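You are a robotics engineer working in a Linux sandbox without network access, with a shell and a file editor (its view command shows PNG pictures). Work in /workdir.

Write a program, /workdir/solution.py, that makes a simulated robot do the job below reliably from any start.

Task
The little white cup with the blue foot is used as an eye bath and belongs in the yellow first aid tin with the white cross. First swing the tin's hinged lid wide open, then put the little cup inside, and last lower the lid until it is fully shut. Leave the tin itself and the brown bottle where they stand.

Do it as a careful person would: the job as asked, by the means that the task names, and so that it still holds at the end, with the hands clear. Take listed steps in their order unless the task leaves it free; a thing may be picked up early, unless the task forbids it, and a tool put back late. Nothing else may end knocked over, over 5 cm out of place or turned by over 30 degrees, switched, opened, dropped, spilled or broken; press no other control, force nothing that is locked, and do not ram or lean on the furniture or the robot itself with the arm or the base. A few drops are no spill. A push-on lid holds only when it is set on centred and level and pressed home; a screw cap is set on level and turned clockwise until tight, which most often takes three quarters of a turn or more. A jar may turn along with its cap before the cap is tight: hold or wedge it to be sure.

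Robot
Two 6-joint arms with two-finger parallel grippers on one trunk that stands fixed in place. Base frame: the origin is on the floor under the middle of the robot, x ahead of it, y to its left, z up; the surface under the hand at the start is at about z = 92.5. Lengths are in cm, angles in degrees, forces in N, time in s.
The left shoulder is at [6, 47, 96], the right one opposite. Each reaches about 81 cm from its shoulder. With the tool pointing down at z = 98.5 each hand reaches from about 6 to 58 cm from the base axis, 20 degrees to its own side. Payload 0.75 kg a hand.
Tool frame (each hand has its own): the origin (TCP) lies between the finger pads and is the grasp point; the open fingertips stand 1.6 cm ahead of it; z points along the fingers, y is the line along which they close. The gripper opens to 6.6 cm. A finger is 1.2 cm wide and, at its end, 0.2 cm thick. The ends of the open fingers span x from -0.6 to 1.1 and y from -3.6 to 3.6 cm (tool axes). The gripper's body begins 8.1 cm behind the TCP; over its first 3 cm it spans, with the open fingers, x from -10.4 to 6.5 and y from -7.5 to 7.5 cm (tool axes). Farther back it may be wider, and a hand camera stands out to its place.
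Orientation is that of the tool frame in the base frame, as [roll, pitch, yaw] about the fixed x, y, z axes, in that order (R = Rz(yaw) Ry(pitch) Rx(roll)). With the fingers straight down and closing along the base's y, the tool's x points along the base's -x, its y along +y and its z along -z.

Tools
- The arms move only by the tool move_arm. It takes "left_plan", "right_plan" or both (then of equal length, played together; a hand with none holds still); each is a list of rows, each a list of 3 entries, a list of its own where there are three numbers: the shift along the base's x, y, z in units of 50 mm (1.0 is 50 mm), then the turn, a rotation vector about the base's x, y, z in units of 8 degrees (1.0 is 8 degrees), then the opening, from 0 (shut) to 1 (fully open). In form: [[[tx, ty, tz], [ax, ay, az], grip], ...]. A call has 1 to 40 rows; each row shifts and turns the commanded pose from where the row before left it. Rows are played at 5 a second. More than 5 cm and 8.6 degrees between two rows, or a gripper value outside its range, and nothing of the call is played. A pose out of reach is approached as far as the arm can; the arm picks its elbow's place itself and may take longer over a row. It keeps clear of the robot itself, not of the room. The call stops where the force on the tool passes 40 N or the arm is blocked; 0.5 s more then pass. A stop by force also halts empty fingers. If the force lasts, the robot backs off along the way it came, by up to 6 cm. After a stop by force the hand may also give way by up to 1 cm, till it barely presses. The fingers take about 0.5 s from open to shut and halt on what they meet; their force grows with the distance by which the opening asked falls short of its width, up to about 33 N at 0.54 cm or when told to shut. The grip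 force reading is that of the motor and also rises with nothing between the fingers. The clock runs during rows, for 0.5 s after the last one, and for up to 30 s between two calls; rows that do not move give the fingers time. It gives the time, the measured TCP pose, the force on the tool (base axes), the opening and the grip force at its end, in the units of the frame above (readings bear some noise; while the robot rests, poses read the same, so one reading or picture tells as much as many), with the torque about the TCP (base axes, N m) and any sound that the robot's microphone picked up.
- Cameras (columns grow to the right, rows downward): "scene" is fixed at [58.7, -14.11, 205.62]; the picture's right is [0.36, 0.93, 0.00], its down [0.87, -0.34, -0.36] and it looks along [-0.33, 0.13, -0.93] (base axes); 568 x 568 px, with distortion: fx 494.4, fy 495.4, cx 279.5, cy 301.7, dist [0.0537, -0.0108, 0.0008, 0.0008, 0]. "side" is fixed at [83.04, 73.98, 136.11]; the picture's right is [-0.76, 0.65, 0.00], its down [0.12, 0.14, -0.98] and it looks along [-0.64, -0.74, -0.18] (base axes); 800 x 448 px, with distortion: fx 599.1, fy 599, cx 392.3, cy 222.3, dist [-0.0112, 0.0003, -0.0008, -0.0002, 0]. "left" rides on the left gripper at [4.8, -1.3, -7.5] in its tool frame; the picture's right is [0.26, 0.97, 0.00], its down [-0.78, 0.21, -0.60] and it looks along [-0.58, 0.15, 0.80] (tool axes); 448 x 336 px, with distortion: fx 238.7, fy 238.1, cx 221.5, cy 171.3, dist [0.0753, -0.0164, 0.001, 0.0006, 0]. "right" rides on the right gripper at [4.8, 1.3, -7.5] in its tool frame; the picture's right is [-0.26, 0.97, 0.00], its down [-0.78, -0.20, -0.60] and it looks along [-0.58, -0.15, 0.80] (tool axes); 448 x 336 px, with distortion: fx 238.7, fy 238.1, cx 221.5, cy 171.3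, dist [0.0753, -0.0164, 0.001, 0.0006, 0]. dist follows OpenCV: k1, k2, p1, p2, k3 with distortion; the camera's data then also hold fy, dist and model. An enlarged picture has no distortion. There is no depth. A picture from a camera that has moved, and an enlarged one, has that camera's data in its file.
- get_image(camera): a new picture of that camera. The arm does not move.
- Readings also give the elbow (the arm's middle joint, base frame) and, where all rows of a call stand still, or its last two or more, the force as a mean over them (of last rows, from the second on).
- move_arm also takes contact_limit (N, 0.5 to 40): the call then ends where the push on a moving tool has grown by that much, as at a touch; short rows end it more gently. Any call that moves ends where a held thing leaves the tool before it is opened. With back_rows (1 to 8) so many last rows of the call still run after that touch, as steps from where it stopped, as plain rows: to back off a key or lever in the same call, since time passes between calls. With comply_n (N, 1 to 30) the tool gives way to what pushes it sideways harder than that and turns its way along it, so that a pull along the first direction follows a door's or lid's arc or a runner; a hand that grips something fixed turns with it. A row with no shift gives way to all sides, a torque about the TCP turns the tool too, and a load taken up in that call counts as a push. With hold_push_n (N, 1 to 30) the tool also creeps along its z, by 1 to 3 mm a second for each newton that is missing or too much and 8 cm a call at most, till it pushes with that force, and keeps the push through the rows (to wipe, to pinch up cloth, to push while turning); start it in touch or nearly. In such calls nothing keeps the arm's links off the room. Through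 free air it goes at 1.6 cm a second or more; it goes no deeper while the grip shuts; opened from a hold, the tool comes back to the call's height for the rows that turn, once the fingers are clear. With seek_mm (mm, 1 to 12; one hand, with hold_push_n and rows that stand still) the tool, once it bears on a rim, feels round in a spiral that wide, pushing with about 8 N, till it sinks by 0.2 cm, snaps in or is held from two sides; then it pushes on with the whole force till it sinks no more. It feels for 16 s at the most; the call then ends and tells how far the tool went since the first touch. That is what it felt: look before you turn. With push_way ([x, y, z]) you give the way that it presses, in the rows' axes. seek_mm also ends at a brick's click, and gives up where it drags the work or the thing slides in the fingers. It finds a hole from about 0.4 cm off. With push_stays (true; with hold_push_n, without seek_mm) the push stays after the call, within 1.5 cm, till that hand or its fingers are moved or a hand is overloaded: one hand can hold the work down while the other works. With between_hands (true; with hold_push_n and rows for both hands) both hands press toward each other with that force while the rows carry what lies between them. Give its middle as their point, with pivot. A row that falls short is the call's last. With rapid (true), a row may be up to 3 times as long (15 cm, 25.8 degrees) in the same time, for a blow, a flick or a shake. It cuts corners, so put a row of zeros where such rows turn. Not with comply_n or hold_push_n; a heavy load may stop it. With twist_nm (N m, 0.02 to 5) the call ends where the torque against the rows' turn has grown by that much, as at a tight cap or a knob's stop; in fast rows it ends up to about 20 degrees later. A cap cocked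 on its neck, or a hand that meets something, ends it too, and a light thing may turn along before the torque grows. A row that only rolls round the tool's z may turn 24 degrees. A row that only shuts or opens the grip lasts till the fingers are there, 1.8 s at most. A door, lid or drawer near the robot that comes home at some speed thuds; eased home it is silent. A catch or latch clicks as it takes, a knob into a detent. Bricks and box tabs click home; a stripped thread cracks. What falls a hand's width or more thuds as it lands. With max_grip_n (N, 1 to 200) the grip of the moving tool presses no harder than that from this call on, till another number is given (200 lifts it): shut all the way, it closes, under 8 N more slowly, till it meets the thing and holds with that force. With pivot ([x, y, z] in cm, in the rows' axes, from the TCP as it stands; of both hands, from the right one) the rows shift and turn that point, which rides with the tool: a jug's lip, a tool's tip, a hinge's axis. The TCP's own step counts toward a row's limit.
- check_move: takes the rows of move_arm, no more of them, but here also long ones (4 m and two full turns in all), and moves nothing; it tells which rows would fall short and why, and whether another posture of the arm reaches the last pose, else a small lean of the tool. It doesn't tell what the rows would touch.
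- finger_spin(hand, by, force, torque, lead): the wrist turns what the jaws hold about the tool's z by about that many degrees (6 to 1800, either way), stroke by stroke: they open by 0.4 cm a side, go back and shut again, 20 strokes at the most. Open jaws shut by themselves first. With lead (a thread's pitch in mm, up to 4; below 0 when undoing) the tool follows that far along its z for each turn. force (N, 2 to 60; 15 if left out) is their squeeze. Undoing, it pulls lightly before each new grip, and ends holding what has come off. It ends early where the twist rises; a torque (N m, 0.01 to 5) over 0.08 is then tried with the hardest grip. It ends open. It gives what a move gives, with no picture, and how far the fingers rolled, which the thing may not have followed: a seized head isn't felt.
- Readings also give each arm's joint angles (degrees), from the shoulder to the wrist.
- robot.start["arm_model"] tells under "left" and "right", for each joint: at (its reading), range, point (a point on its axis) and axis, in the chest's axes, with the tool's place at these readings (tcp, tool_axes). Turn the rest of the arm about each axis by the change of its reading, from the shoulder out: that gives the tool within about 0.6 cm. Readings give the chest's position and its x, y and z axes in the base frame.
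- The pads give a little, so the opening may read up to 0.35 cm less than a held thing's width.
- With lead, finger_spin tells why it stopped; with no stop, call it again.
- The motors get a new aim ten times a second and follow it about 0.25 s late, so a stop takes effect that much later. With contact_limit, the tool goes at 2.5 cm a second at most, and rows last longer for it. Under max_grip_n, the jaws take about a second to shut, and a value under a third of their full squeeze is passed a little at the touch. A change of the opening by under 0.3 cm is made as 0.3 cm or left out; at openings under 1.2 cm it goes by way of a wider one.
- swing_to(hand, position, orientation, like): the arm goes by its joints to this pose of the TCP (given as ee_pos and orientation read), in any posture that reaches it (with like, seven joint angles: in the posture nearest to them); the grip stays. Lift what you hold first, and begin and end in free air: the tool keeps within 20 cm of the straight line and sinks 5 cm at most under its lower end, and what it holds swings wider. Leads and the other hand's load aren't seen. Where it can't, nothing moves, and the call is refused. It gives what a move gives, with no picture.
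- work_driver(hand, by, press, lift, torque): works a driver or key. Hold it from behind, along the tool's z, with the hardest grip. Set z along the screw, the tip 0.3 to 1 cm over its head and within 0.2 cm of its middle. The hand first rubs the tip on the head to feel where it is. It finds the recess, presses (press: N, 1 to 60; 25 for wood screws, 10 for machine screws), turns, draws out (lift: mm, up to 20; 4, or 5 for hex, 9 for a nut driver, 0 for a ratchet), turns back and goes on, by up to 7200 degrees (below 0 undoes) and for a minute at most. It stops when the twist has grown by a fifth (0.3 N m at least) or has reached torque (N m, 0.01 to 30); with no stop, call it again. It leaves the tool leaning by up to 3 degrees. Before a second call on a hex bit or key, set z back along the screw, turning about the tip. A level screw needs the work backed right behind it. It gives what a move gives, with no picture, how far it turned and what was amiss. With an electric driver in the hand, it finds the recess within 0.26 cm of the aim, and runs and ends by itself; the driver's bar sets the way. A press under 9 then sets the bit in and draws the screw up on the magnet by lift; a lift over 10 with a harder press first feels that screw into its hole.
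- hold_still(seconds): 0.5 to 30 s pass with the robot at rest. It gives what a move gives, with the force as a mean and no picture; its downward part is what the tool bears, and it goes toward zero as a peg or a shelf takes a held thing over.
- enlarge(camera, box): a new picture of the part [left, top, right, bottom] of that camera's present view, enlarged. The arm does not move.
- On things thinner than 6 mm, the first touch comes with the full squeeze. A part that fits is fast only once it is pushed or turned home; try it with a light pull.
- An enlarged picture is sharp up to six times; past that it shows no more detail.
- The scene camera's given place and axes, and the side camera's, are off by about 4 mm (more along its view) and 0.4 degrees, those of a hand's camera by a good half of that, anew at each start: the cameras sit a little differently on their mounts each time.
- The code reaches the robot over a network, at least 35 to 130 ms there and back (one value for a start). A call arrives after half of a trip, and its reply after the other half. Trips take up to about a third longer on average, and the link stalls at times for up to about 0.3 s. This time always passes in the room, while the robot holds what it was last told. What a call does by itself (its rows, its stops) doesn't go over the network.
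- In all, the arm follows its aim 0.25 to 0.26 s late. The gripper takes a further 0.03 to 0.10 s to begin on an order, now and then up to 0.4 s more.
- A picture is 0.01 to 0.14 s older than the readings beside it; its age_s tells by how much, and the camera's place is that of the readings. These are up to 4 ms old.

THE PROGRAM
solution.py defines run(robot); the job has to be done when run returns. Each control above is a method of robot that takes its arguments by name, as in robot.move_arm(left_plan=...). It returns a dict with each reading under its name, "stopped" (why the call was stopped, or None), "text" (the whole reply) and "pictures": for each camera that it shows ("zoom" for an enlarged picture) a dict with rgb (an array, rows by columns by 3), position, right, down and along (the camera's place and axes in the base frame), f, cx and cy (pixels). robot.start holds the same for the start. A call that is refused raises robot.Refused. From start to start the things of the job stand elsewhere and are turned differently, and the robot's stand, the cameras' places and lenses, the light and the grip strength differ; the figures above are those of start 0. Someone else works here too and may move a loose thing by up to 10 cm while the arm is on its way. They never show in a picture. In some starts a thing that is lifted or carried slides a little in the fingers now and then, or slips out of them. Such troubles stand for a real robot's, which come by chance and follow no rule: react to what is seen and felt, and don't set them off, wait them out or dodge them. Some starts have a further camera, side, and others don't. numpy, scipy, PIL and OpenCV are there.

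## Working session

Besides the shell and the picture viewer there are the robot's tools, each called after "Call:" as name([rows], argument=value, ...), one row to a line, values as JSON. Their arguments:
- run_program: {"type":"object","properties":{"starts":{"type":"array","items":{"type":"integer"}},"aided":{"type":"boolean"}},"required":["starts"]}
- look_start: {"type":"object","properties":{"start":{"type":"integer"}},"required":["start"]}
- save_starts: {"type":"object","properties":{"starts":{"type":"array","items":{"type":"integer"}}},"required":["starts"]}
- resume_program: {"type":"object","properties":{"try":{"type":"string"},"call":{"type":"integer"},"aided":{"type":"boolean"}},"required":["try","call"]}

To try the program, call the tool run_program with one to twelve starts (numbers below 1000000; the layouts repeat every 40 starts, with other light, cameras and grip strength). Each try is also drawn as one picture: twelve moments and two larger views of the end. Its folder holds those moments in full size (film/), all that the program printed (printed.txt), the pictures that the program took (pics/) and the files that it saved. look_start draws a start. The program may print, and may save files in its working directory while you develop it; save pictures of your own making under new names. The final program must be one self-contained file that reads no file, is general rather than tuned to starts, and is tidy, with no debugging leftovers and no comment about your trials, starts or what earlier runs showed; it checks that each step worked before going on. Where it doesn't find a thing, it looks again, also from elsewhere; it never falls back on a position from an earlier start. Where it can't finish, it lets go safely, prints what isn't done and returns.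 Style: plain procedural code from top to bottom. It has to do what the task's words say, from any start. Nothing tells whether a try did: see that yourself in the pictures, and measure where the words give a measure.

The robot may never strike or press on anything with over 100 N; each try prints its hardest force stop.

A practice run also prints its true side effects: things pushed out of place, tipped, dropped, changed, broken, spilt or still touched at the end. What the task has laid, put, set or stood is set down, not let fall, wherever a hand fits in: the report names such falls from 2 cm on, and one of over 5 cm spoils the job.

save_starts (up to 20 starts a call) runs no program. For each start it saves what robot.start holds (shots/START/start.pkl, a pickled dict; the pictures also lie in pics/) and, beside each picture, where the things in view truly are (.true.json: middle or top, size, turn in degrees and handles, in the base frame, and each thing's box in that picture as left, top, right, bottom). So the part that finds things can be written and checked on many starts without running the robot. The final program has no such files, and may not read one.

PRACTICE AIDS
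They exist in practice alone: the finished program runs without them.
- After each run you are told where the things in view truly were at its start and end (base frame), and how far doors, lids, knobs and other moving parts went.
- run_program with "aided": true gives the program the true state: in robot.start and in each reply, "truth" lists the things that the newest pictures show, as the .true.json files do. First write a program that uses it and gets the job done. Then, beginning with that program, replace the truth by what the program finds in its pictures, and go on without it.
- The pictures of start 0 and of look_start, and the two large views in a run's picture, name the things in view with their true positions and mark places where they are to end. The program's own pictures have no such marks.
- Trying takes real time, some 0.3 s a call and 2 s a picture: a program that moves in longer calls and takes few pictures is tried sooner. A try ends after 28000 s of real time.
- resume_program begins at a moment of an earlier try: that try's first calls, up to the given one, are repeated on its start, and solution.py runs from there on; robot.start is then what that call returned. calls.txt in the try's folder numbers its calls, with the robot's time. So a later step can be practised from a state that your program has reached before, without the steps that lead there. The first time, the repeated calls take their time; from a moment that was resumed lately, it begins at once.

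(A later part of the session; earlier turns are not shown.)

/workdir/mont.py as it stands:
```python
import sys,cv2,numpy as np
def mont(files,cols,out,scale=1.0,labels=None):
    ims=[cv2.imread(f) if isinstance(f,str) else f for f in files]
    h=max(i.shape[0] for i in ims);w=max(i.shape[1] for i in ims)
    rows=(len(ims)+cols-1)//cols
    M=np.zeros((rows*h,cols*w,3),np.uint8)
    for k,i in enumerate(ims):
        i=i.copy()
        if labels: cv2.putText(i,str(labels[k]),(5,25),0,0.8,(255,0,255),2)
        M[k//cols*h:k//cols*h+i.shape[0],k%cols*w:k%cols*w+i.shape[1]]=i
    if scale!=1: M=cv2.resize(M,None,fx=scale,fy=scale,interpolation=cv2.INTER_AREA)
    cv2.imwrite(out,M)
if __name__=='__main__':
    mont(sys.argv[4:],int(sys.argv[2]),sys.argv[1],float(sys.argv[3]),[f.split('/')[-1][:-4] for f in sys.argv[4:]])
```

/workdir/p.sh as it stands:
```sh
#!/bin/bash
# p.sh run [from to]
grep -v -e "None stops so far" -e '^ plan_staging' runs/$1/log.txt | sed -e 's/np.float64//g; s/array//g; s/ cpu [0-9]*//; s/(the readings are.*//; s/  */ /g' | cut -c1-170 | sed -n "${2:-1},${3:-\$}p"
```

```bash
cd /workdir; python3 mont.py v/m.png 3 0.9 runs/017_start1/fit0{7,8,9}*.jpg; ./p.sh 017_start8 | grep -v "TRUE first aid tin lid" | cut -c1-150
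```

```text
 TRUE egg cup (36.7, -18.9, 95.1, 0) #1
 TRUE first aid tin (52.8, 3.1, 99.5, 0, 85.0) #1
 TRUE medicine bottle (57.0, -23.3, 101.0, 0, 0) #1
 FIT 1 find [52.31 3.79 -4.61 -0. 0.01 0.03 -0. ] share 0.97 206/213 sd [0.2 0.2 0.2 0. 0.1 0.1 0.1] #1
 plan_look t=None #2 +0 cost 0.0 right [ 33.89 4.12 115.42] hpr(15,15,135)
 travel t=14.6 #5 +3 right off 0.37 at [ 33.89 4.12 115.42] hpr(15,15,135)
 FIT 2 tin [ 1.8 0.79 1.03 0.89 -0.36 -0.44 -0. ] share 0.96 117/122 sd [0.6 0.8 0.8 0.3 0.7 0.6 0. ] #6
survey t=14.6 #7 +3 tin [52.31 3.79 -4.61] lid 0.0 cup [ 36.63 -18.34 0.56 0. ] inside False bottle [ 56.87 -22.63] spots 64
 plan_opening t=14.6 #7 +0 cost 5.2 ('left', -1, (5.163331084145475), ([11.2 , 87.57, -5. , 14.37]))
 travel t=36.0 #10 +3 right off 0.60 at [ 30.06 -46.97 115.82] hpr(-180,90,-180)
 travel t=47.9 #13 +3 left off 0.37 at [ 60.13 22.01 106.29] hpr(-97,-5,104)
 FIT 3 tin [ 1.05 1.39 0.21 0.47 -0.71 -0.31 -0. ] share 0.77 107/118 31/60 sd [0.6 0.4 0.2 0.2 0.1 0.3 0. ] #14
 creep t=51.0 #17 +3 off 0.51 at [ 59.86 17.32 105.99] hpr(-97,-5,104)
 FIT 4 tin [ 0.99 1.53 0.23 0.42 -0.71 -0.18 0. ] share 0.69 104/137 36/61 sd [0.4 0.3 0.3 0.2 0.1 0.2 0. ] #18
 creep t=58.0 #26 +8 off 0.23 at [ 58.95 16.4 107.08] hpr(-97,-5,104)
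 FIT 5 tin [ 0.79 1.63 0.23 0.44 -0.71 -0.11 0. ] share 0.73 119/137 45/85 sd [0.3 0.3 0.2 0.1 0. 0.1 0. ] #27
 TRUE first aid tin (52.5, 3.0, 99.5, 0, 86.0) #36
 creep t=82.1 #56 +29 off 0.16 at [ 57.74 16.49 112.24] hpr(-97,-5,104)
 FIT 6 tin [ 0.76 1.52 0.36 0.4 -0.69 -0.22 15.43] share 0.56 91/149 27/61 sd [0.3 0.4 0.2 0.1 0.1 0.1 0.5] #57
 TRUE first aid tin (52.2, 3.1, 99.5, 0, 87.0) #76
 TRUE first aid tin (52.1, 3.2, 99.5, 0, 88.0) #84
 FIT 7 find [51.94 3.79 -1.88 93.83 -0. -0. 0. ] share 0.98 140/143 sd [0.2 0.2 0.2 0.3 0.1 0.1 0.1] #84
 creep t=106.3 #86 +2 off 0.04 at [ 45.94 17.45 119.29] hpr(-97,-5,104)
 creep t=108.7 #89 +3 off 0.18 at [ 48.8 20.21 119.02] hpr(-97,-5,104)
 creep t=110.9 #90 +1 off 0.11 at [ 50.42 21.14 119.07] hpr(-97,-5,104)
open_lid t=110.9 #90 +78 
 travel t=121.7 #93 +3 left off 0.21 at [ 30.03 47.03 115.85] hpr(-166,90,-166)
 FIT 8 find [51.92 3.77 -1.78 98.6 -0.01 0. 0. ] share 0.98 152/155 sd [0.2 0.2 0.2 0.3 0.1 0.1 0.1] #94
survey t=121.7 #95 +3 tin [51.92 3.77 -1.78] lid 98.6 cup [ 36.63 -18.34 0.56 0. ] inside False bottle [ 56.87 -22.63] spots 42
 plan_carrying t=121.7 #95 +0 cost 7.1 right w0.6 p40 s3 spin 0 seats 3 [51.7 -3.23 99.9 ]
 travel t=160.6 #97 +2 right off 0.15 at [ 30.02 -16.17 103.57] hpr(-2,40,-4)
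 FIT 9 cup [ 0.46 -0.59 -0.28 0.68 -1.39 0.21] share 0.84 45/55 17/19 sd [0.7 1.2 2.3 0.5 0.9 0.5] #98
 set_gap t=162.7 #99 +1 2.7
 creep t=168.5 #106 +7 off 0.19 at [ 33.55 -16.2 100.49] hpr(-2,40,-4)
 FIT 10 cup [ 0.36 -0.97 0.29 0.84 -1.11 0.28] share 0.72 45/68 19/21 sd [0.5 0.9 2.3 0.3 0.7 0.3] #107
 creep t=173.6 #113 +6 off 0.25 at [ 36.23 -16.3 98.24] hpr(-2,40,-4)
 FIT 11 cup [ 0.16 -1.2 0.45 0.9 -1.06 0.32] share 0.65 46/73 23/33 sd [0.4 0.7 2.3 0.2 0.7 0.2] #114
 creep t=174.6 #115 +1 off 0.16 at [ 36.23 -16.3 98.24] hpr(-2,40,-4)
 TRUE egg cup (36.8, -18.7, 95.2, 1) #116
 set_gap t=176.2 #116 +1 0.7
 TRUE egg cup (37.6, -18.6, 96.2, 12) #118
 TRUE egg cup (37.5, -18.6, 100.0, 12) #120
 creep t=179.7 #120 +4 off 0.21 at [ 36.23 -16.3 103.24] hpr(-2,40,-4)
 FIT 12 grip [ 0.02 -0. -0. -0. -0. ] share 0.26 21/59 2/31 sd [0.5 0.5 0. 0. 0. ] #121
 creep t=182.2 #122 +1 off 0.08 at [ 36.32 -16.15 104.25] hpr(-1,40,-4)
pick_cup t=182.2 #122 +23 
 plan_lowering t=182.2 #122 +0 cost 5.8 [ 0.99 95.4 -2.39 4.71 0.8 -9.28 -0.08 -0.01] foot [ 51.7 -3.23 100.89]
 TRUE egg cup (49.1, -13.8, 112.3, 27) #123
 TRUE egg cup (49.6, -13.9, 111.0, 25) #124
 travel t=194.7 #124 +2 right off 0.65 at [ 47.76 -15.87 114.57] hpr(97,28,2)
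 FIT 13 grip [-0.25 -0.95 0.09 -0.17 0.06] share 0.26 21/60 2/29 sd [2.8 1.1 0.2 0.1 0.1] #125
 FIT 14 tin [ 0.21 0.18 -0.75 0.26 -0.8 -0.1 98.32] share 0.90 65/72 0/0 sd [1.2 0.8 1.5 0.8 0.4 0.6 0.8] #125
 TRUE egg cup (50.2, -10.5, 111.6, 25) #128
 TRUE egg cup (50.8, -7.1, 112.2, 25) #130
 TRUE egg cup (51.6, -3.8, 113.0, 25) #132
 creep t=202.3 #132 +7 off 0.16 at [ 50.2 -4.94 116.08] hpr(97,28,2)
 FIT 15 grip [ 0.29 0.06 0.07 -0.01 0.02] share 0.20 17/59 0/30 sd [3.5 1.4 0.3 0.2 0.2] #133
 FIT 16 tin [ 0.84 0.69 -0.98 0.38 -0.69 0.04 98.63] share 0.68 35/52 0/0 sd [1. 0.9 0.8 0.6 0.5 0.7 1. ] #133
 plan_lowering t=202.3 #133 +0 cost 5.3 [ 0.75 97.56 -1.17 5.12 0.71 -9.55 -0.88 -0.09] foot [ 51.7 -3.23 100.79]
 TRUE egg cup (51.2, -3.7, 110.4, 22) #137
 TRUE egg cup (51.7, -3.5, 107.0, 17) #140
 FIT 17 grip [ 0.69 -0.69 0.12 -0.09 0.11] share 0.38 34/62 1/31 sd [2.6 1.1 0.1 0.1 0.1] #141
 FIT 18 tin [ 0.73 0.64 -1.09 0.4 -0.76 -0.06 98.6 ] share 0.93 24/24 3/5 sd [0.9 1.2 1. 0.8 0.5 0.5 1. ] #141
 TRUE egg cup (51.9, -3.3, 104.3, 17) #143
 creep t=219.3 #148 +7 off 0.14 at [ 50.2 -4. 108.07] hpr(99,38,3)
 FIT 19 grip [ 0.31 -0.01 -0.01 -0.11 -0.1 ] share 0.22 20/57 0/33 sd [2.5 1.6 0.1 0. 0.1] #149
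 FIT 20 tin [ 0.58 0.78 -1.28 0.48 -0.88 -0.12 98.6 ] share 0.83 34/41 0/0 sd [0.5 1.1 0.7 0.5 0.3 0.1 1. ] #149
 creep t=229.9 #161 +12 off 0.14 at [ 50.25 -3.93 106.68] hpr(99,39,3)
 TRUE egg cup (51.2, -2.7, 102.4, 4) #162
PUT right w0.6 p40 s3 c5.3 cup z 103.1 tilt 15 off [0. 0.3] roll tilts [None, None, None] -> cup z 102.4 tilt 4 off [-0.7 1.1] roll tilts [None, None,
 set_gap t=231.5 #162 +1 1.57
 creep t=243.6 #176 +14 off 0.15 at [ 49.81 -4.56 112.6 ] hpr(99,33,3)
 creep t=249.0 #181 +5 off 0.13 at [ 45.97 -15.02 113.26] hpr(99,33,2)
set_cup_down t=249.0 #181 +55 
 travel t=257.1 #183 +2 right off 0.36 at [ 30.06 -46.97 115.82] hpr(-180,90,-180)
 set_gap t=259.4 #184 +1 6.6
 FIT 21 find [51.92 3.77 -1.79 98.6 -0.01 0. 0. ] share 0.98 152/155 sd [0.2 0.2 0.2 0.3 0.1 0.1 0.1] #185
 inside 0.70857143
survey t=259.4 #186 +3 tin [51.92 3.77 -1.79] lid 98.6 cup None inside True bottle [ 56.87 -22.63] spots 40
 plan_shutting t=259.4 #186 +0 cost 0.5 ('left', (0.45137355401244766), ([ 4.52, -17.81, 33.54, 168.45, 46.01]))
 travel t=277.3 #189 +3 left off 0.43 at [ 35.78 10.71 124.28] hpr(-18,34,168)
 FIT 22 tin [ 0.06 0.78 1.11 -0.07 -0.32 -0.54 98.54] share 0.96 135/140 sd [0.3 0.4 0.3 0.3 0.2 0.2 0.8] #190
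 set_gap t=279.5 #191 +1 0.0
 creep t=281.9 #194 +3 off 0.13 at [ 35.69 10.07 119.08] hpr(-18,34,168)
 FIT 23 tin [ 0.02 0.81 0.96 -0.07 -0.39 -0.45 98.44] share 0.98 120/123 sd [0.3 0.5 0.4 0.3 0.3 0.3 0.6] #195
 NOTE 308.4 None heard: thud #226
 heights [111.38 110.83 110.82 110.44 110.42 110.4 110.4 110.4 110.39]
 creep t=315.0 #234 +2 off 0.38 at [ 52.91 8.95 113.65] hpr(-18,46,168)
 creep t=317.0 #235 +1 off 0.50 at [ 52.78 9.83 115.41] hpr(-18,46,168)
shut_lid t=317.0 #235 +47 
 travel t=329.6 #238 +3 left off 0.48 at [ 30.03 47.03 115.85] hpr(-166,90,-166)
 set_gap t=332.3 #239 +1 6.6
 FIT 24 find [51.67 3.84 -1.85 -0.65 0. 0.01 -0. ] share 0.81 172/212 sd [0.2 0.2 0.2 1.6 0.1 0.1 0.1] #240
 plan_look t=332.3 #240 +0 cost 0.0 left [ 51.25 23.39 113.35] hpr(-75,45,45)
 travel t=340.5 #242 +2 left off 0.20 at [ 51.25 23.39 113.35] hpr(-75,45,45)
 FIT 25 tin [ 0.55 1.05 0.33 0.15 -0.95 -0.31 0.25] share 0.83 94/114 sd [0.4 0.5 0.8 0.4 0.2 0.4 1.7] #243
survey t=340.5 #243 +6 tin [51.67 3.84 -1.85] lid 0.0 cup None inside True bottle [ 56.88 -22.63] spots 62
 travel t=348.1 #245 +2 left off 0.13 at [ 30.03 47.03 115.85] hpr(-166,90,-166)
The cup is in the tin and the lid is shut.
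END t=348.1 calls 245
```

View /workdir/v/m.png

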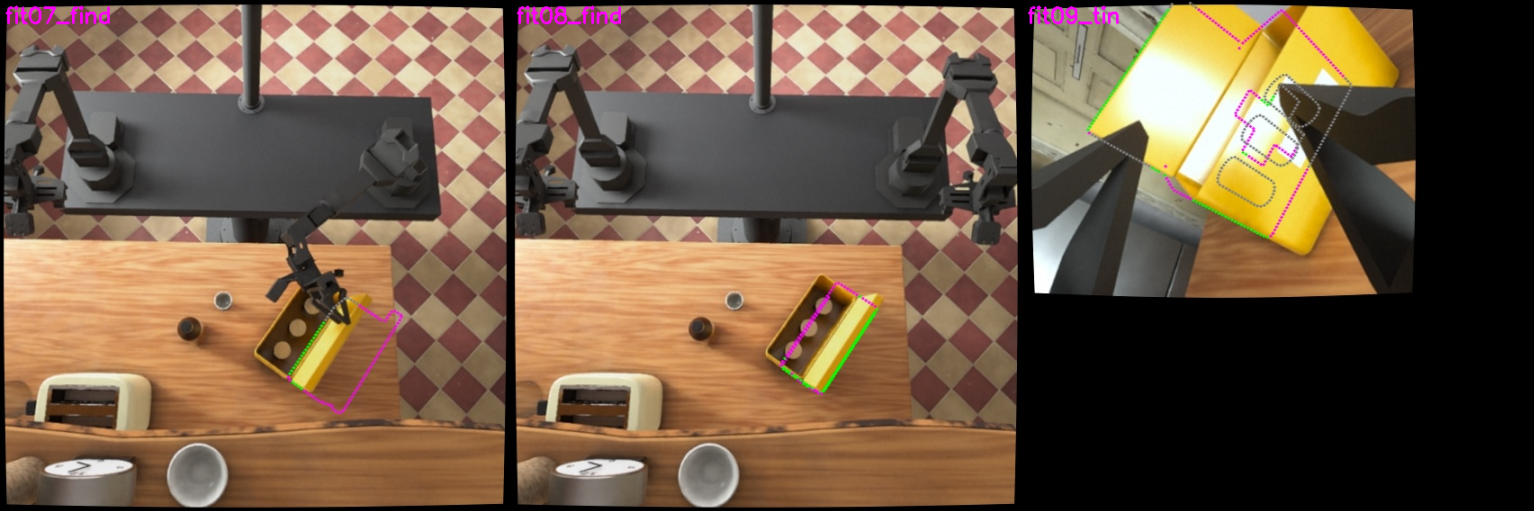

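```bash
cd /workdir && wc -l parts/*.py && cat parts/a_head.py parts/b_arm.py parts/c_see.py
```

```text
  180 parts/a_head.py
   71 parts/b_arm.py
  135 parts/c_see.py
  258 parts/d_find.py
  319 parts/e_plan.py
  149 parts/f_move.py
  259 parts/g_look.py
  174 parts/h_job.py
 1545 total
"""Open the first aid tin, stand the little cup in it and shut the lid again.

Lengths are in cm and angles in degrees. The tin's frame has its origin under the middle of the tin,
x toward the side with the cross, y along the hinge and z up.
"""
import itertools

import cv2
import numpy as np
from scipy.linalg import block_diag
from scipy.spatial.transform import Rotation

HANDS = ("left", "right")
UP = np.array([0.0, 0.0, 1.0])

# The counter; appliances stand along its back
COUNTER = 92.5
BACK_OF_COUNTER = 60.0
APPLIANCE_HEIGHT = 19.0
MAP_CORNER, MAP_SIZE = np.array([10.0, -75.0]), (90, 150)

# The arms
SHOULDER = {"left": np.array([6.0, 47.0, 96.0]), "right": np.array([6.0, -47.0, 96.0])}
UPPER_ARM = np.array([5.955, 0.0, 30.0])
FOREARM = 30.0
WRIST_TO_TCP = 19.97
LONGEST_REACH = 60.3
JOINT_LOW = np.array([-150.0, -70.0, 8.0, -165.0, 16.0, -168.0])
JOINT_HIGH = np.array([150.0, 67.0, 165.0, 165.0, 122.0, 168.0])
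LEVEL_TOOL = np.array([[0.0, 0.0, 1.0], [0.0, 1.0, 0.0], [-1.0, 0.0, 0.0]])

# The gripper. A finger's cross sections: z, least and greatest x, inner and outer y beyond the gap.
FULL_GAP, PICKING_PLAY, LEAVING_PLAY = 6.6, 2.1, 1.1
FINGER = np.array([[1.6, -0.14, 0.86, 0.0, 0.17],
                   [-2.3, -1.67, 1.62, 0.44, 2.02],
                   [-3.6, -2.2, 2.2, 0.5, 2.55],
                   [-5.0, -2.7, 3.1, 0.5, 2.8],
                   [-7.5, -2.0, 2.2, 0.6, 2.8]])

# The tin, as boxes in its frame, and the bandage rolls that stand in it
BODY = np.array([[-5.5, -12.0, 0.0], [5.5, 12.0, 14.0]])
LID = np.array([[-5.45, -12.2, 14.1], [6.1, 12.2, 16.5]])
HINGE, WALL = np.array([-5.5, 0.0, 14.1]), 0.2
CROSS_HEIGHT, CROSS_ARM, CROSS_BAR = 7.9, 4.6, 1.65
ROLL_TOPS = np.array([[0.0, -7.0, 7.4], [0.0, 0.0, 7.4], [0.0, 7.0, 7.4]])
ROLL_RADIUS = 2.2
WIDE_OPEN, OPEN_ENOUGH, SHUT_ENOUGH = 98.0, 90.0, 2.0
LIFTING_RADIUS = 9.7

# The cup (bowl, stem, foot) and the bottle (body, shoulder, cap), as radius and height
CUP = [[(2.4, 5.2), (2.0, 2.9), (1.2, 2.3)], [(0.7, 2.3), (0.7, 1.2)], [(0.7, 1.2), (2.0, 0.0)]]
CUP_RADIUS, FOOT_RADIUS, CUP_HEIGHT, BOWL_HEIGHT = 2.4, 2.0, 5.2, 4.35
CUP_BALLS = np.array([[0.0, 0.0, 4.2, 2.4], [1.4, 1.4, 1.8, 0.0], [1.4, -1.4, 1.8, 0.0], [-1.4, 1.4, 1.8, 0.0], [-1.4, -1.4, 1.8, 0.0]])
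LYING = 85.6
BOTTLE = [[(3.0, 0.0), (3.0, 11.2)], [(3.0, 11.2), (1.3, 14.8)], [(1.45, 14.8), (1.45, 17.0)]]
BOTTLE_RADIUS, BOTTLE_HEIGHT = 3.0, 17.0

# Costs of plans: from here on the cup is handed over by way of the counter, or a plan is refused
RELAY_COST, TOO_RISKY = 1.5, 25.0
FREE_ROOM = 5.0
ERROR_DOUBT = np.diag([3.5, 3.5, 3.5, 1.2, 1.2, 1.0]) ** 2
MOST_ROUNDS = 14


class Unfinished(Exception):
    """A step could not be done."""


# ---------------------------------------------------------------- geometry

def turn(axis, angle):
    """Rotation matrices about the x, y or z axis, for one angle or an array of them."""
    angle = np.radians(np.asarray(angle, float))
    k = "xyz".index(axis)
    i, j = (k + 1) % 3, (k + 2) % 3
    matrix = np.zeros(angle.shape + (3, 3))
    matrix[..., k, k] = 1.0
    matrix[..., i, i] = matrix[..., j, j] = np.cos(angle)
    matrix[..., j, i] = np.sin(angle)
    matrix[..., i, j] = -np.sin(angle)
    return matrix


def turn_by(vector):
    return Rotation.from_rotvec(vector, degrees=True).as_matrix()


def turn_between(first, second):
    return Rotation.from_matrix(second @ first.T).as_rotvec(degrees=True)


def aim(heading, pitch, roll):
    """Tool axes for fingers that point along a heading, pitched down and rolled."""
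    return turn("z", heading) @ turn("y", pitch) @ turn("x", roll) @ LEVEL_TOOL


def length(vectors):
    return np.sqrt(np.sum(np.square(vectors), axis=-1))


def grid(*axes):
    return np.array(list(itertools.product(*axes)), float)


def box_distance(points, box):
    """Distance from a box, below zero inside it."""
    beyond = np.maximum(box[0] - points, points - box[1])
    return length(np.maximum(beyond, 0.0)) + np.minimum(beyond.max(axis=-1), 0.0)


def from_tin(tin, points):
    """Base coordinates of points in the frame of a tin that stands at (x, y, yaw)."""
    return np.asarray(points, float) @ turn("z", tin[2]).T + [tin[0], tin[1], COUNTER]


def into_tin(tin, points):
    return (points - np.array([tin[0], tin[1], COUNTER])) @ turn("z", tin[2])


def swung(points, angle):
    """Points of the shut lid (tin frame) when the lid stands open by the angle."""
    x, y, z = np.moveaxis(np.asarray(points, float) - HINGE, -1, 0)
    cos, sin = np.cos(np.radians(angle)), np.sin(np.radians(angle))
    return np.stack(np.broadcast_arrays(x * cos - z * sin, y, x * sin + z * cos), axis=-1) + HINGE


def rounded_box(box, corner, edge):
    """Vertices of a box with rounded upright corners and rounded top and bottom edges."""
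    points = []
    for sx, sy, sz in itertools.product((0, 1), repeat=3):
        sign = np.array([sx, sy, sz]) * 2 - 1
        centre = box[[sx, sy, sz], [0, 1, 2]] - sign * [corner, corner, edge]
        for around, rise in np.radians(grid((0, 30, 60, 90), (0, 45, 90))):
            radius = corner - edge * (1 - np.cos(rise))
            points.append(centre + sign * [radius * np.cos(around), radius * np.sin(around), edge * np.sin(rise)])
    return np.array(points)


def turned_shape(profile):
    """Vertices of the solid that a list of (radius, height) sweeps about the z axis."""
    around = np.radians(np.arange(0, 360, 15))
    return np.vstack([np.c_[r * np.cos(around), r * np.sin(around), np.full(len(around), z)] for r, z in profile])


def between(start, end, count):
    return start + np.linspace(0, 1, count)[:, None] * (end - start)


def finger_shape(side, gap, depths):
    """Corners of a finger's cross sections at these depths (tool frame); side is 1 or -1."""
    sections = [[np.interp(-z, -FINGER[:, 0], column) for column in FINGER.T] for z in depths]
    return np.array([[x, side * (gap / 2 + y), z] for z, x0, x1, y0, y1 in sections for x in (x0, x1) for y in (y0, y1)])


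def bowl_grips(pitches):
    """Poses of the TCP in the cup's frame (by slope and pitch) with a finger on either side of the bowl, and its width."""
    axes = aim(0, pitches, 0)[None]
    return BOWL_HEIGHT * UP - axes @ [0.3, 0.0, 0.6], axes, 4.7


def rim_grips(pitches, slopes):
    """The same with the bowl's wall between the fingers, which takes less room; the slope's sign picks the side."""
    axes = turn("x", -slopes)[:, None] @ aim(0, pitches, 0)
    depths = np.interp(np.abs(pitches - 90), (0, 30, 50), (0.9, 0.55, 0.25))
    points = np.stack(np.broadcast_arrays(0.0, np.sign(slopes)[:, None] * (2.05 - 0.17 * depths), CUP_HEIGHT - depths), axis=-1)
    return points - axes @ [0.36, 0.0, 0.8], axes, 0.6


BODY_SHAPE = rounded_box(BODY, 1.0, 0.3)
LID_SHAPE = rounded_box(LID, 0.5, 0.5)
CROSS_SHAPE = [grid([BODY[1, 0]], (-a, a), (CROSS_HEIGHT - b, CROSS_HEIGHT + b))
               for a, b in ((CROSS_ARM, CROSS_BAR), (CROSS_BAR, CROSS_ARM))]
HINGE_SHAPE = grid((-5.4, -4.9), (-11.0, 11.0), [13.5])
MOUTH_SHAPE = grid((-4.9, 4.9), (-11.2, 11.2), [BODY[1, 2]])
ROLL_SHAPE = [turned_shape([(ROLL_RADIUS, 0.0), (ROLL_RADIUS, -7.0)]) + top for top in ROLL_TOPS]
CUP_SHAPE = [turned_shape(profile) for profile in CUP]
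BOTTLE_SHAPE = [turned_shape(profile) for profile in BOTTLE]
GRIPS = [bowl_grips(np.arange(35, 146, 5)), rim_grips(np.arange(40, 141, 5), np.array([-13, -8, -3, 3, 8, 13]))]


# ---------------------------------------------------------------- the arm's shape and reach

def pose_of(reading, hand):
    roll, pitch, yaw = reading[hand + "_orientation"]
    return np.array(reading[hand + "_ee_pos"], float), turn("z", yaw) @ turn("y", pitch) @ turn("x", roll)


def apply(axes, vectors):
    return (axes @ np.asarray(vectors, float)[..., None])[..., 0]


def tool_pose(hand, joints):
    """The TCP's place and axes for joint angles (arrays of them are taken too)."""
    waist, shoulder, elbow, twist, bend, roll = np.moveaxis(joints, -1, 0)
    forearm = turn("z", waist) @ turn("y", shoulder + elbow - 90)
    wrist = SHOULDER[hand] + turn("z", waist) @ turn("y", shoulder) @ UPPER_ARM + FOREARM * forearm[..., 0]
    axes = forearm @ turn("x", twist) @ turn("y", bend) @ turn("x", roll) @ LEVEL_TOOL
    return wrist + WRIST_TO_TCP * axes[..., 2], axes


def joints_for(hand, place, axes):
    """Joint angles for poses of the TCP, and the slack to the arm's limits (below zero: out of reach)."""
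    wrist = place - WRIST_TO_TCP * axes[..., 2] - SHOULDER[hand]
    span, upper = length(wrist), length(UPPER_ARM)
    rise = np.degrees(np.arcsin(wrist[..., 2] / span))
    at_shoulder, at_wrist = (np.degrees(np.arccos(np.clip((a * a + span * span - b * b) / (2 * a * span), -1, 1)))
                             for a, b in ((upper, FOREARM), (FOREARM, upper)))
    waist = np.degrees(np.arctan2(wrist[..., 1], wrist[..., 0]))
    shoulder = 90 - rise - at_shoulder - np.degrees(np.arctan2(UPPER_ARM[0], UPPER_ARM[2]))
    rest = turn("y", rise - at_wrist) @ turn("z", -waist) @ axes @ LEVEL_TOOL.T
    joints = np.stack([waist, shoulder, at_wrist - rise - shoulder + 90,
                       np.degrees(np.arctan2(rest[..., 1, 0], -rest[..., 2, 0])),
                       np.degrees(np.arccos(np.clip(rest[..., 0, 0], -1, 1))),
                       np.degrees(np.arctan2(rest[..., 0, 1], rest[..., 0, 2]))], axis=-1)
    margin = np.minimum(joints - JOINT_LOW, JOINT_HIGH - joints).min(axis=-1)
    return joints, np.minimum(LONGEST_REACH - span, margin / 4)


def hand_balls(hand):
    """Balls (x, y, z, radius in the tool frame) that cover the rail, both cameras and the wrist."""
    side = -1 if hand == "left" else 1
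    return np.vstack([grid((-1.5, 1.5), np.linspace(-7.1, 7.1, 9), [-8.0], [0.7]), grid((-1.5, 1.5), (-7.1, 7.1), [-9.8], [0.7]),
                      grid((-2.8, 2.8), (-2.5, 0.0, 2.5), [-9.9], [0.8]),
                      grid([-9.3], (-1.1, 1.1), [-11.2], [1.8]), grid([-7.2], (-1.1, 1.1), [-12.2], [1.8]),
                      [[5.4, 1.4 * side, -8.1, 1.3], [3.3, 0.8 * side, -8.6, 0.6], [-5.0, 0.0, -12.5, 1.6],
                       [-1.0, 0.0, -11.3, 3.0], [0.0, 0.0, -15.0, 3.3], [0.0, 0.0, -19.5, 3.5]]])


def finger_balls(gap, *pushers):
    """Small balls along the fingers' edges; the ends of the fingers on the pushers' sides are left out."""
    depths = np.array([1.6, 0.3, -1.0, -1.9, -2.8, -3.6, -4.3, -5.0, -6.2])
    points = np.vstack([finger_shape(side, gap, depths[2:] if side in pushers else depths) for side in (1, -1)])
    return np.c_[points, np.full(len(points), 0.1)]


def placed(balls, place, axes):
    """Balls of the tool frame in the base frame, for poses of the TCP."""
    centres = place[..., None, :] + balls[:, :3] @ np.swapaxes(axes, -1, -2)
    return np.concatenate([centres, np.broadcast_to(balls[:, 3:], centres.shape[:-1] + (1,))], axis=-1)


def arm_balls(hand, place, axes):
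    """Balls that cover the forearm and the hand without its fingers."""
    joints, _ = joints_for(hand, place, axes)
    forearm = (turn("z", joints[..., 0]) @ turn("y", joints[..., 1] + joints[..., 2] - 90))[..., 0]
    back = np.array([[4.0], [8.0], [13.0], [19.0], [25.0], [30.0]])
    centres = (place - WRIST_TO_TCP * axes[..., 2])[..., None, :] - back * forearm[..., None, :]
    balls = np.concatenate([centres, np.full(centres.shape[:-1] + (1,), 3.3)], axis=-1)
    return np.concatenate([placed(hand_balls(hand), place, axes), balls], axis=-2)


# ---------------------------------------------------------------- pictures

def pixels(view, points):
    """Where points show in a view, and how far ahead of the camera they lie."""
    seen = (points - view["place"]) @ view["axes"].T
    return seen[..., :2] / np.maximum(seen[..., 2:], 0.05) * view["focal"] + view["centre"], seen[..., 2]


def rays(view, spots):
    flat = (np.asarray(spots, float) - view["centre"]) / view["focal"]
    return np.concatenate([flat, np.ones(flat.shape[:-1] + (1,))], axis=-1) @ view["axes"]


def sample(image, spots, outside=0.0):
    """An image's values at an array of pixel positions."""
    flat = spots.reshape(-1, 2)
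    padded = np.zeros((-(-len(flat) // 1024) * 1024 or 1024, 2), np.float32)
    padded[:len(flat)] = np.clip(flat, -9999, 9999)
    values = cv2.remap(image, padded.reshape(-1, 1024, 2), None, cv2.INTER_LINEAR, borderValue=outside)
    return values.ravel()[:len(flat)].reshape(spots.shape[:-1])


def hull(view, part):
    """Numbers of the vertices that outline a convex part in a view, and all its vertices' pixels."""
    spots, depth = pixels(view, part)
    ahead = np.flatnonzero(depth > 1.0)
    if len(ahead) < 3:
        return ahead[:0], spots
    return ahead[cv2.convexHull(spots[ahead].astype(np.float32), returnPoints=False).ravel()], spots


def silhouette(view, parts, grow=0):
    """Mask of what convex parts cover in a view, widened by some pixels."""
    mask = np.zeros(view["light"].shape, np.uint8)
    for part in parts:
        corners, spots = hull(view, part)
        if len(corners):
            cv2.fillConvexPoly(mask, np.round(spots[corners] * 8).astype(np.int32), 1, shift=3)
    if grow:
        mask = cv2.dilate(mask, cv2.getStructuringElement(cv2.MORPH_ELLIPSE, (2 * grow + 1, 2 * grow + 1)))
    return mask.astype(np.float32)


def make_view(picture):
    """A picture freed of distortion, with its camera and the colour measures that tell things apart."""
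    focal = np.array([picture["f"], picture.get("fy", picture["f"])])
    centre = np.array([picture["cx"], picture["cy"]])
    rgb = np.asarray(picture["rgb"], np.float32)
    shown = np.ones(rgb.shape[:2], np.float32)
    if picture.get("dist") is not None:
        lens = np.array([[focal[0], 0, centre[0]], [0, focal[1], centre[1]], [0, 0, 1]])
        rgb, shown = (cv2.undistort(image, lens, np.asarray(picture["dist"], float)) for image in (rgb, shown))
    red, green, blue = cv2.split(rgb)
    bleached, pale = np.maximum(green - blue - 1.5 * (red - green), 0), np.minimum(blue / (red + 12), 0.9)
    return {"place": np.array(picture["position"], float), "focal": focal, "centre": centre, "doubt": 0.1,
            "axes": np.array([picture["right"], picture["down"], picture["along"]], float),
            "light": np.log(rgb.max(axis=2) + 12),
            "yellow": np.clip((green - blue + bleached) / (red + 12), 0.15, 0.75),
            "pale": pale, "white": pale + 0.3 * np.log(blue + 12),
            "blue": (blue - red) / (blue + red + 24),
            "warm": (red - blue) / (red + 12),
            "hidden": (shown < 0.99).astype(np.float32)}


def outline(view, parts):
    """Samples along the outline of a union of convex parts.

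    Gives for each the numbers of the two vertices it lies between, its share of the way and its outward normal.
    """
    covered = silhouette(view, parts)
    found, first = [], 0
    for part in parts:
        corners, spots = hull(view, part)
        if len(corners) >= 3:
            start, end = corners, np.roll(corners, -1)
            edges = spots[end] - spots[start]
            way = np.r_[0, np.cumsum(length(edges))]
            at = np.arange(1.0, way[-1], 4.0)
            k = np.searchsorted(way, at) - 1
            share = (at - way[k]) / (way[k + 1] - way[k])
            normal = np.c_[edges[k, 1], -edges[k, 0]] / length(edges[k])[:, None]
            free = sample(covered, spots[start[k]] + share[:, None] * edges[k] + 3 * normal, 1.0) < 0.5
            found.append(np.c_[first + start[k], first + end[k], share, normal][free])
        first += len(part)
    found = np.vstack(found) if found else np.zeros((0, 5))
    return found[:, 0].astype(int), found[:, 1].astype(int), found[:, 2:3], found[:, 3:]


def edge_offsets(measure, hidden, spots, normals, span):
    """How far along each normal the measure steps down, how sharply, and whether the spot can be seen."""
    steps = np.arange(-span - 3, span + 4)
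    line = spots[:, None] + steps[:, None] * normals[:, None]
    values, covered = sample(measure, line), sample(hidden, line, 1.0) > 0.01
    n = 2 * span + 1
    drop = sum(w * (values[:, 3 - k:3 - k + n] - values[:, 3 + k:3 + k + n]) for k, w in ((1, 0.4), (2, 0.4), (3, 0.2)))
    drop[covered[:, :n] | covered[:, 6:]] = 0.0
    best = np.argmax(drop * np.exp(-0.5 * (steps[3:-3] / span) ** 2), axis=1).clip(1, n - 2)
    before, peak, after = (drop[np.arange(len(spots)), best + k] for k in (-1, 0, 1))
    between = np.clip(0.5 * (after - before) / np.maximum(2 * peak - before - after, 1e-3), -1, 1)
    return best - span + between, peak, ~(covered[:, span] | covered[:, span + 6])


def fit_outlines(view, model, guess, doubt, spans):
    """Fit a model's outlines to a view, with a guess of its numbers and the doubt in each (or their covariance).

    model(numbers) gives layers: (convex parts, a measure that is higher on them than around them, what hides them).
    The search narrows through the spans (pixels). Gives the numbers, the share of the visible outline that
    lies on an edge, the count of those samples and the numbers' covariance.
    """
    root = np.linalg.cholesky(doubt) if np.ndim(doubt) == 2 else np.diag(doubt)
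    numbers, away = np.array(guess, float), np.zeros(len(guess))
    for span in spans:
        layers = model(numbers)
        nudged = [model(numbers + 0.001 * step) for step in root.T]
        slopes, offsets, sharpness, visible = [], [], [], []
        for k, (parts, measure, hidden) in enumerate(layers):
            start, end, share, normals = outline(view, parts)
            corners = [pixels(view, np.vstack(other[k][0]))[0] for other in [layers] + nudged]
            spots, *moved = [c[start] * (1 - share) + c[end] * share for c in corners]
            slopes.append(np.stack([np.sum((m - spots) * normals, axis=1) / 0.001 for m in moved], axis=1))
            for values, found in zip((offsets, sharpness, visible), edge_offsets(measure, hidden, spots, normals, span)):
                values.append(found)
        slopes, offsets, sharpness, visible = (np.concatenate(v) for v in (slopes, offsets, sharpness, visible))
        trust = visible * np.clip((sharpness - 0.05) / 0.15, 0, 1)
        step = np.zeros(len(guess))
        for scale in (1.0, 0.5, 0.25, 0.2):
            noise = max(scale * span, 0.8)
            weight = trust / (1 + ((offsets - slopes @ step) / noise) ** 2) ** 2 / (6 * noise ** 2)
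            knowledge = slopes.T @ (slopes * weight[:, None]) + np.eye(len(guess))
            step = np.linalg.solve(knowledge, slopes.T @ (weight * offsets) - away)
        numbers, away = numbers + root @ step, away + step
    count = np.sum((trust > 0.3) & (np.abs(offsets - slopes @ step) < 1.5))
    return numbers, count / max(visible.sum(), 1), count, root @ np.linalg.inv(knowledge) @ root.T
```

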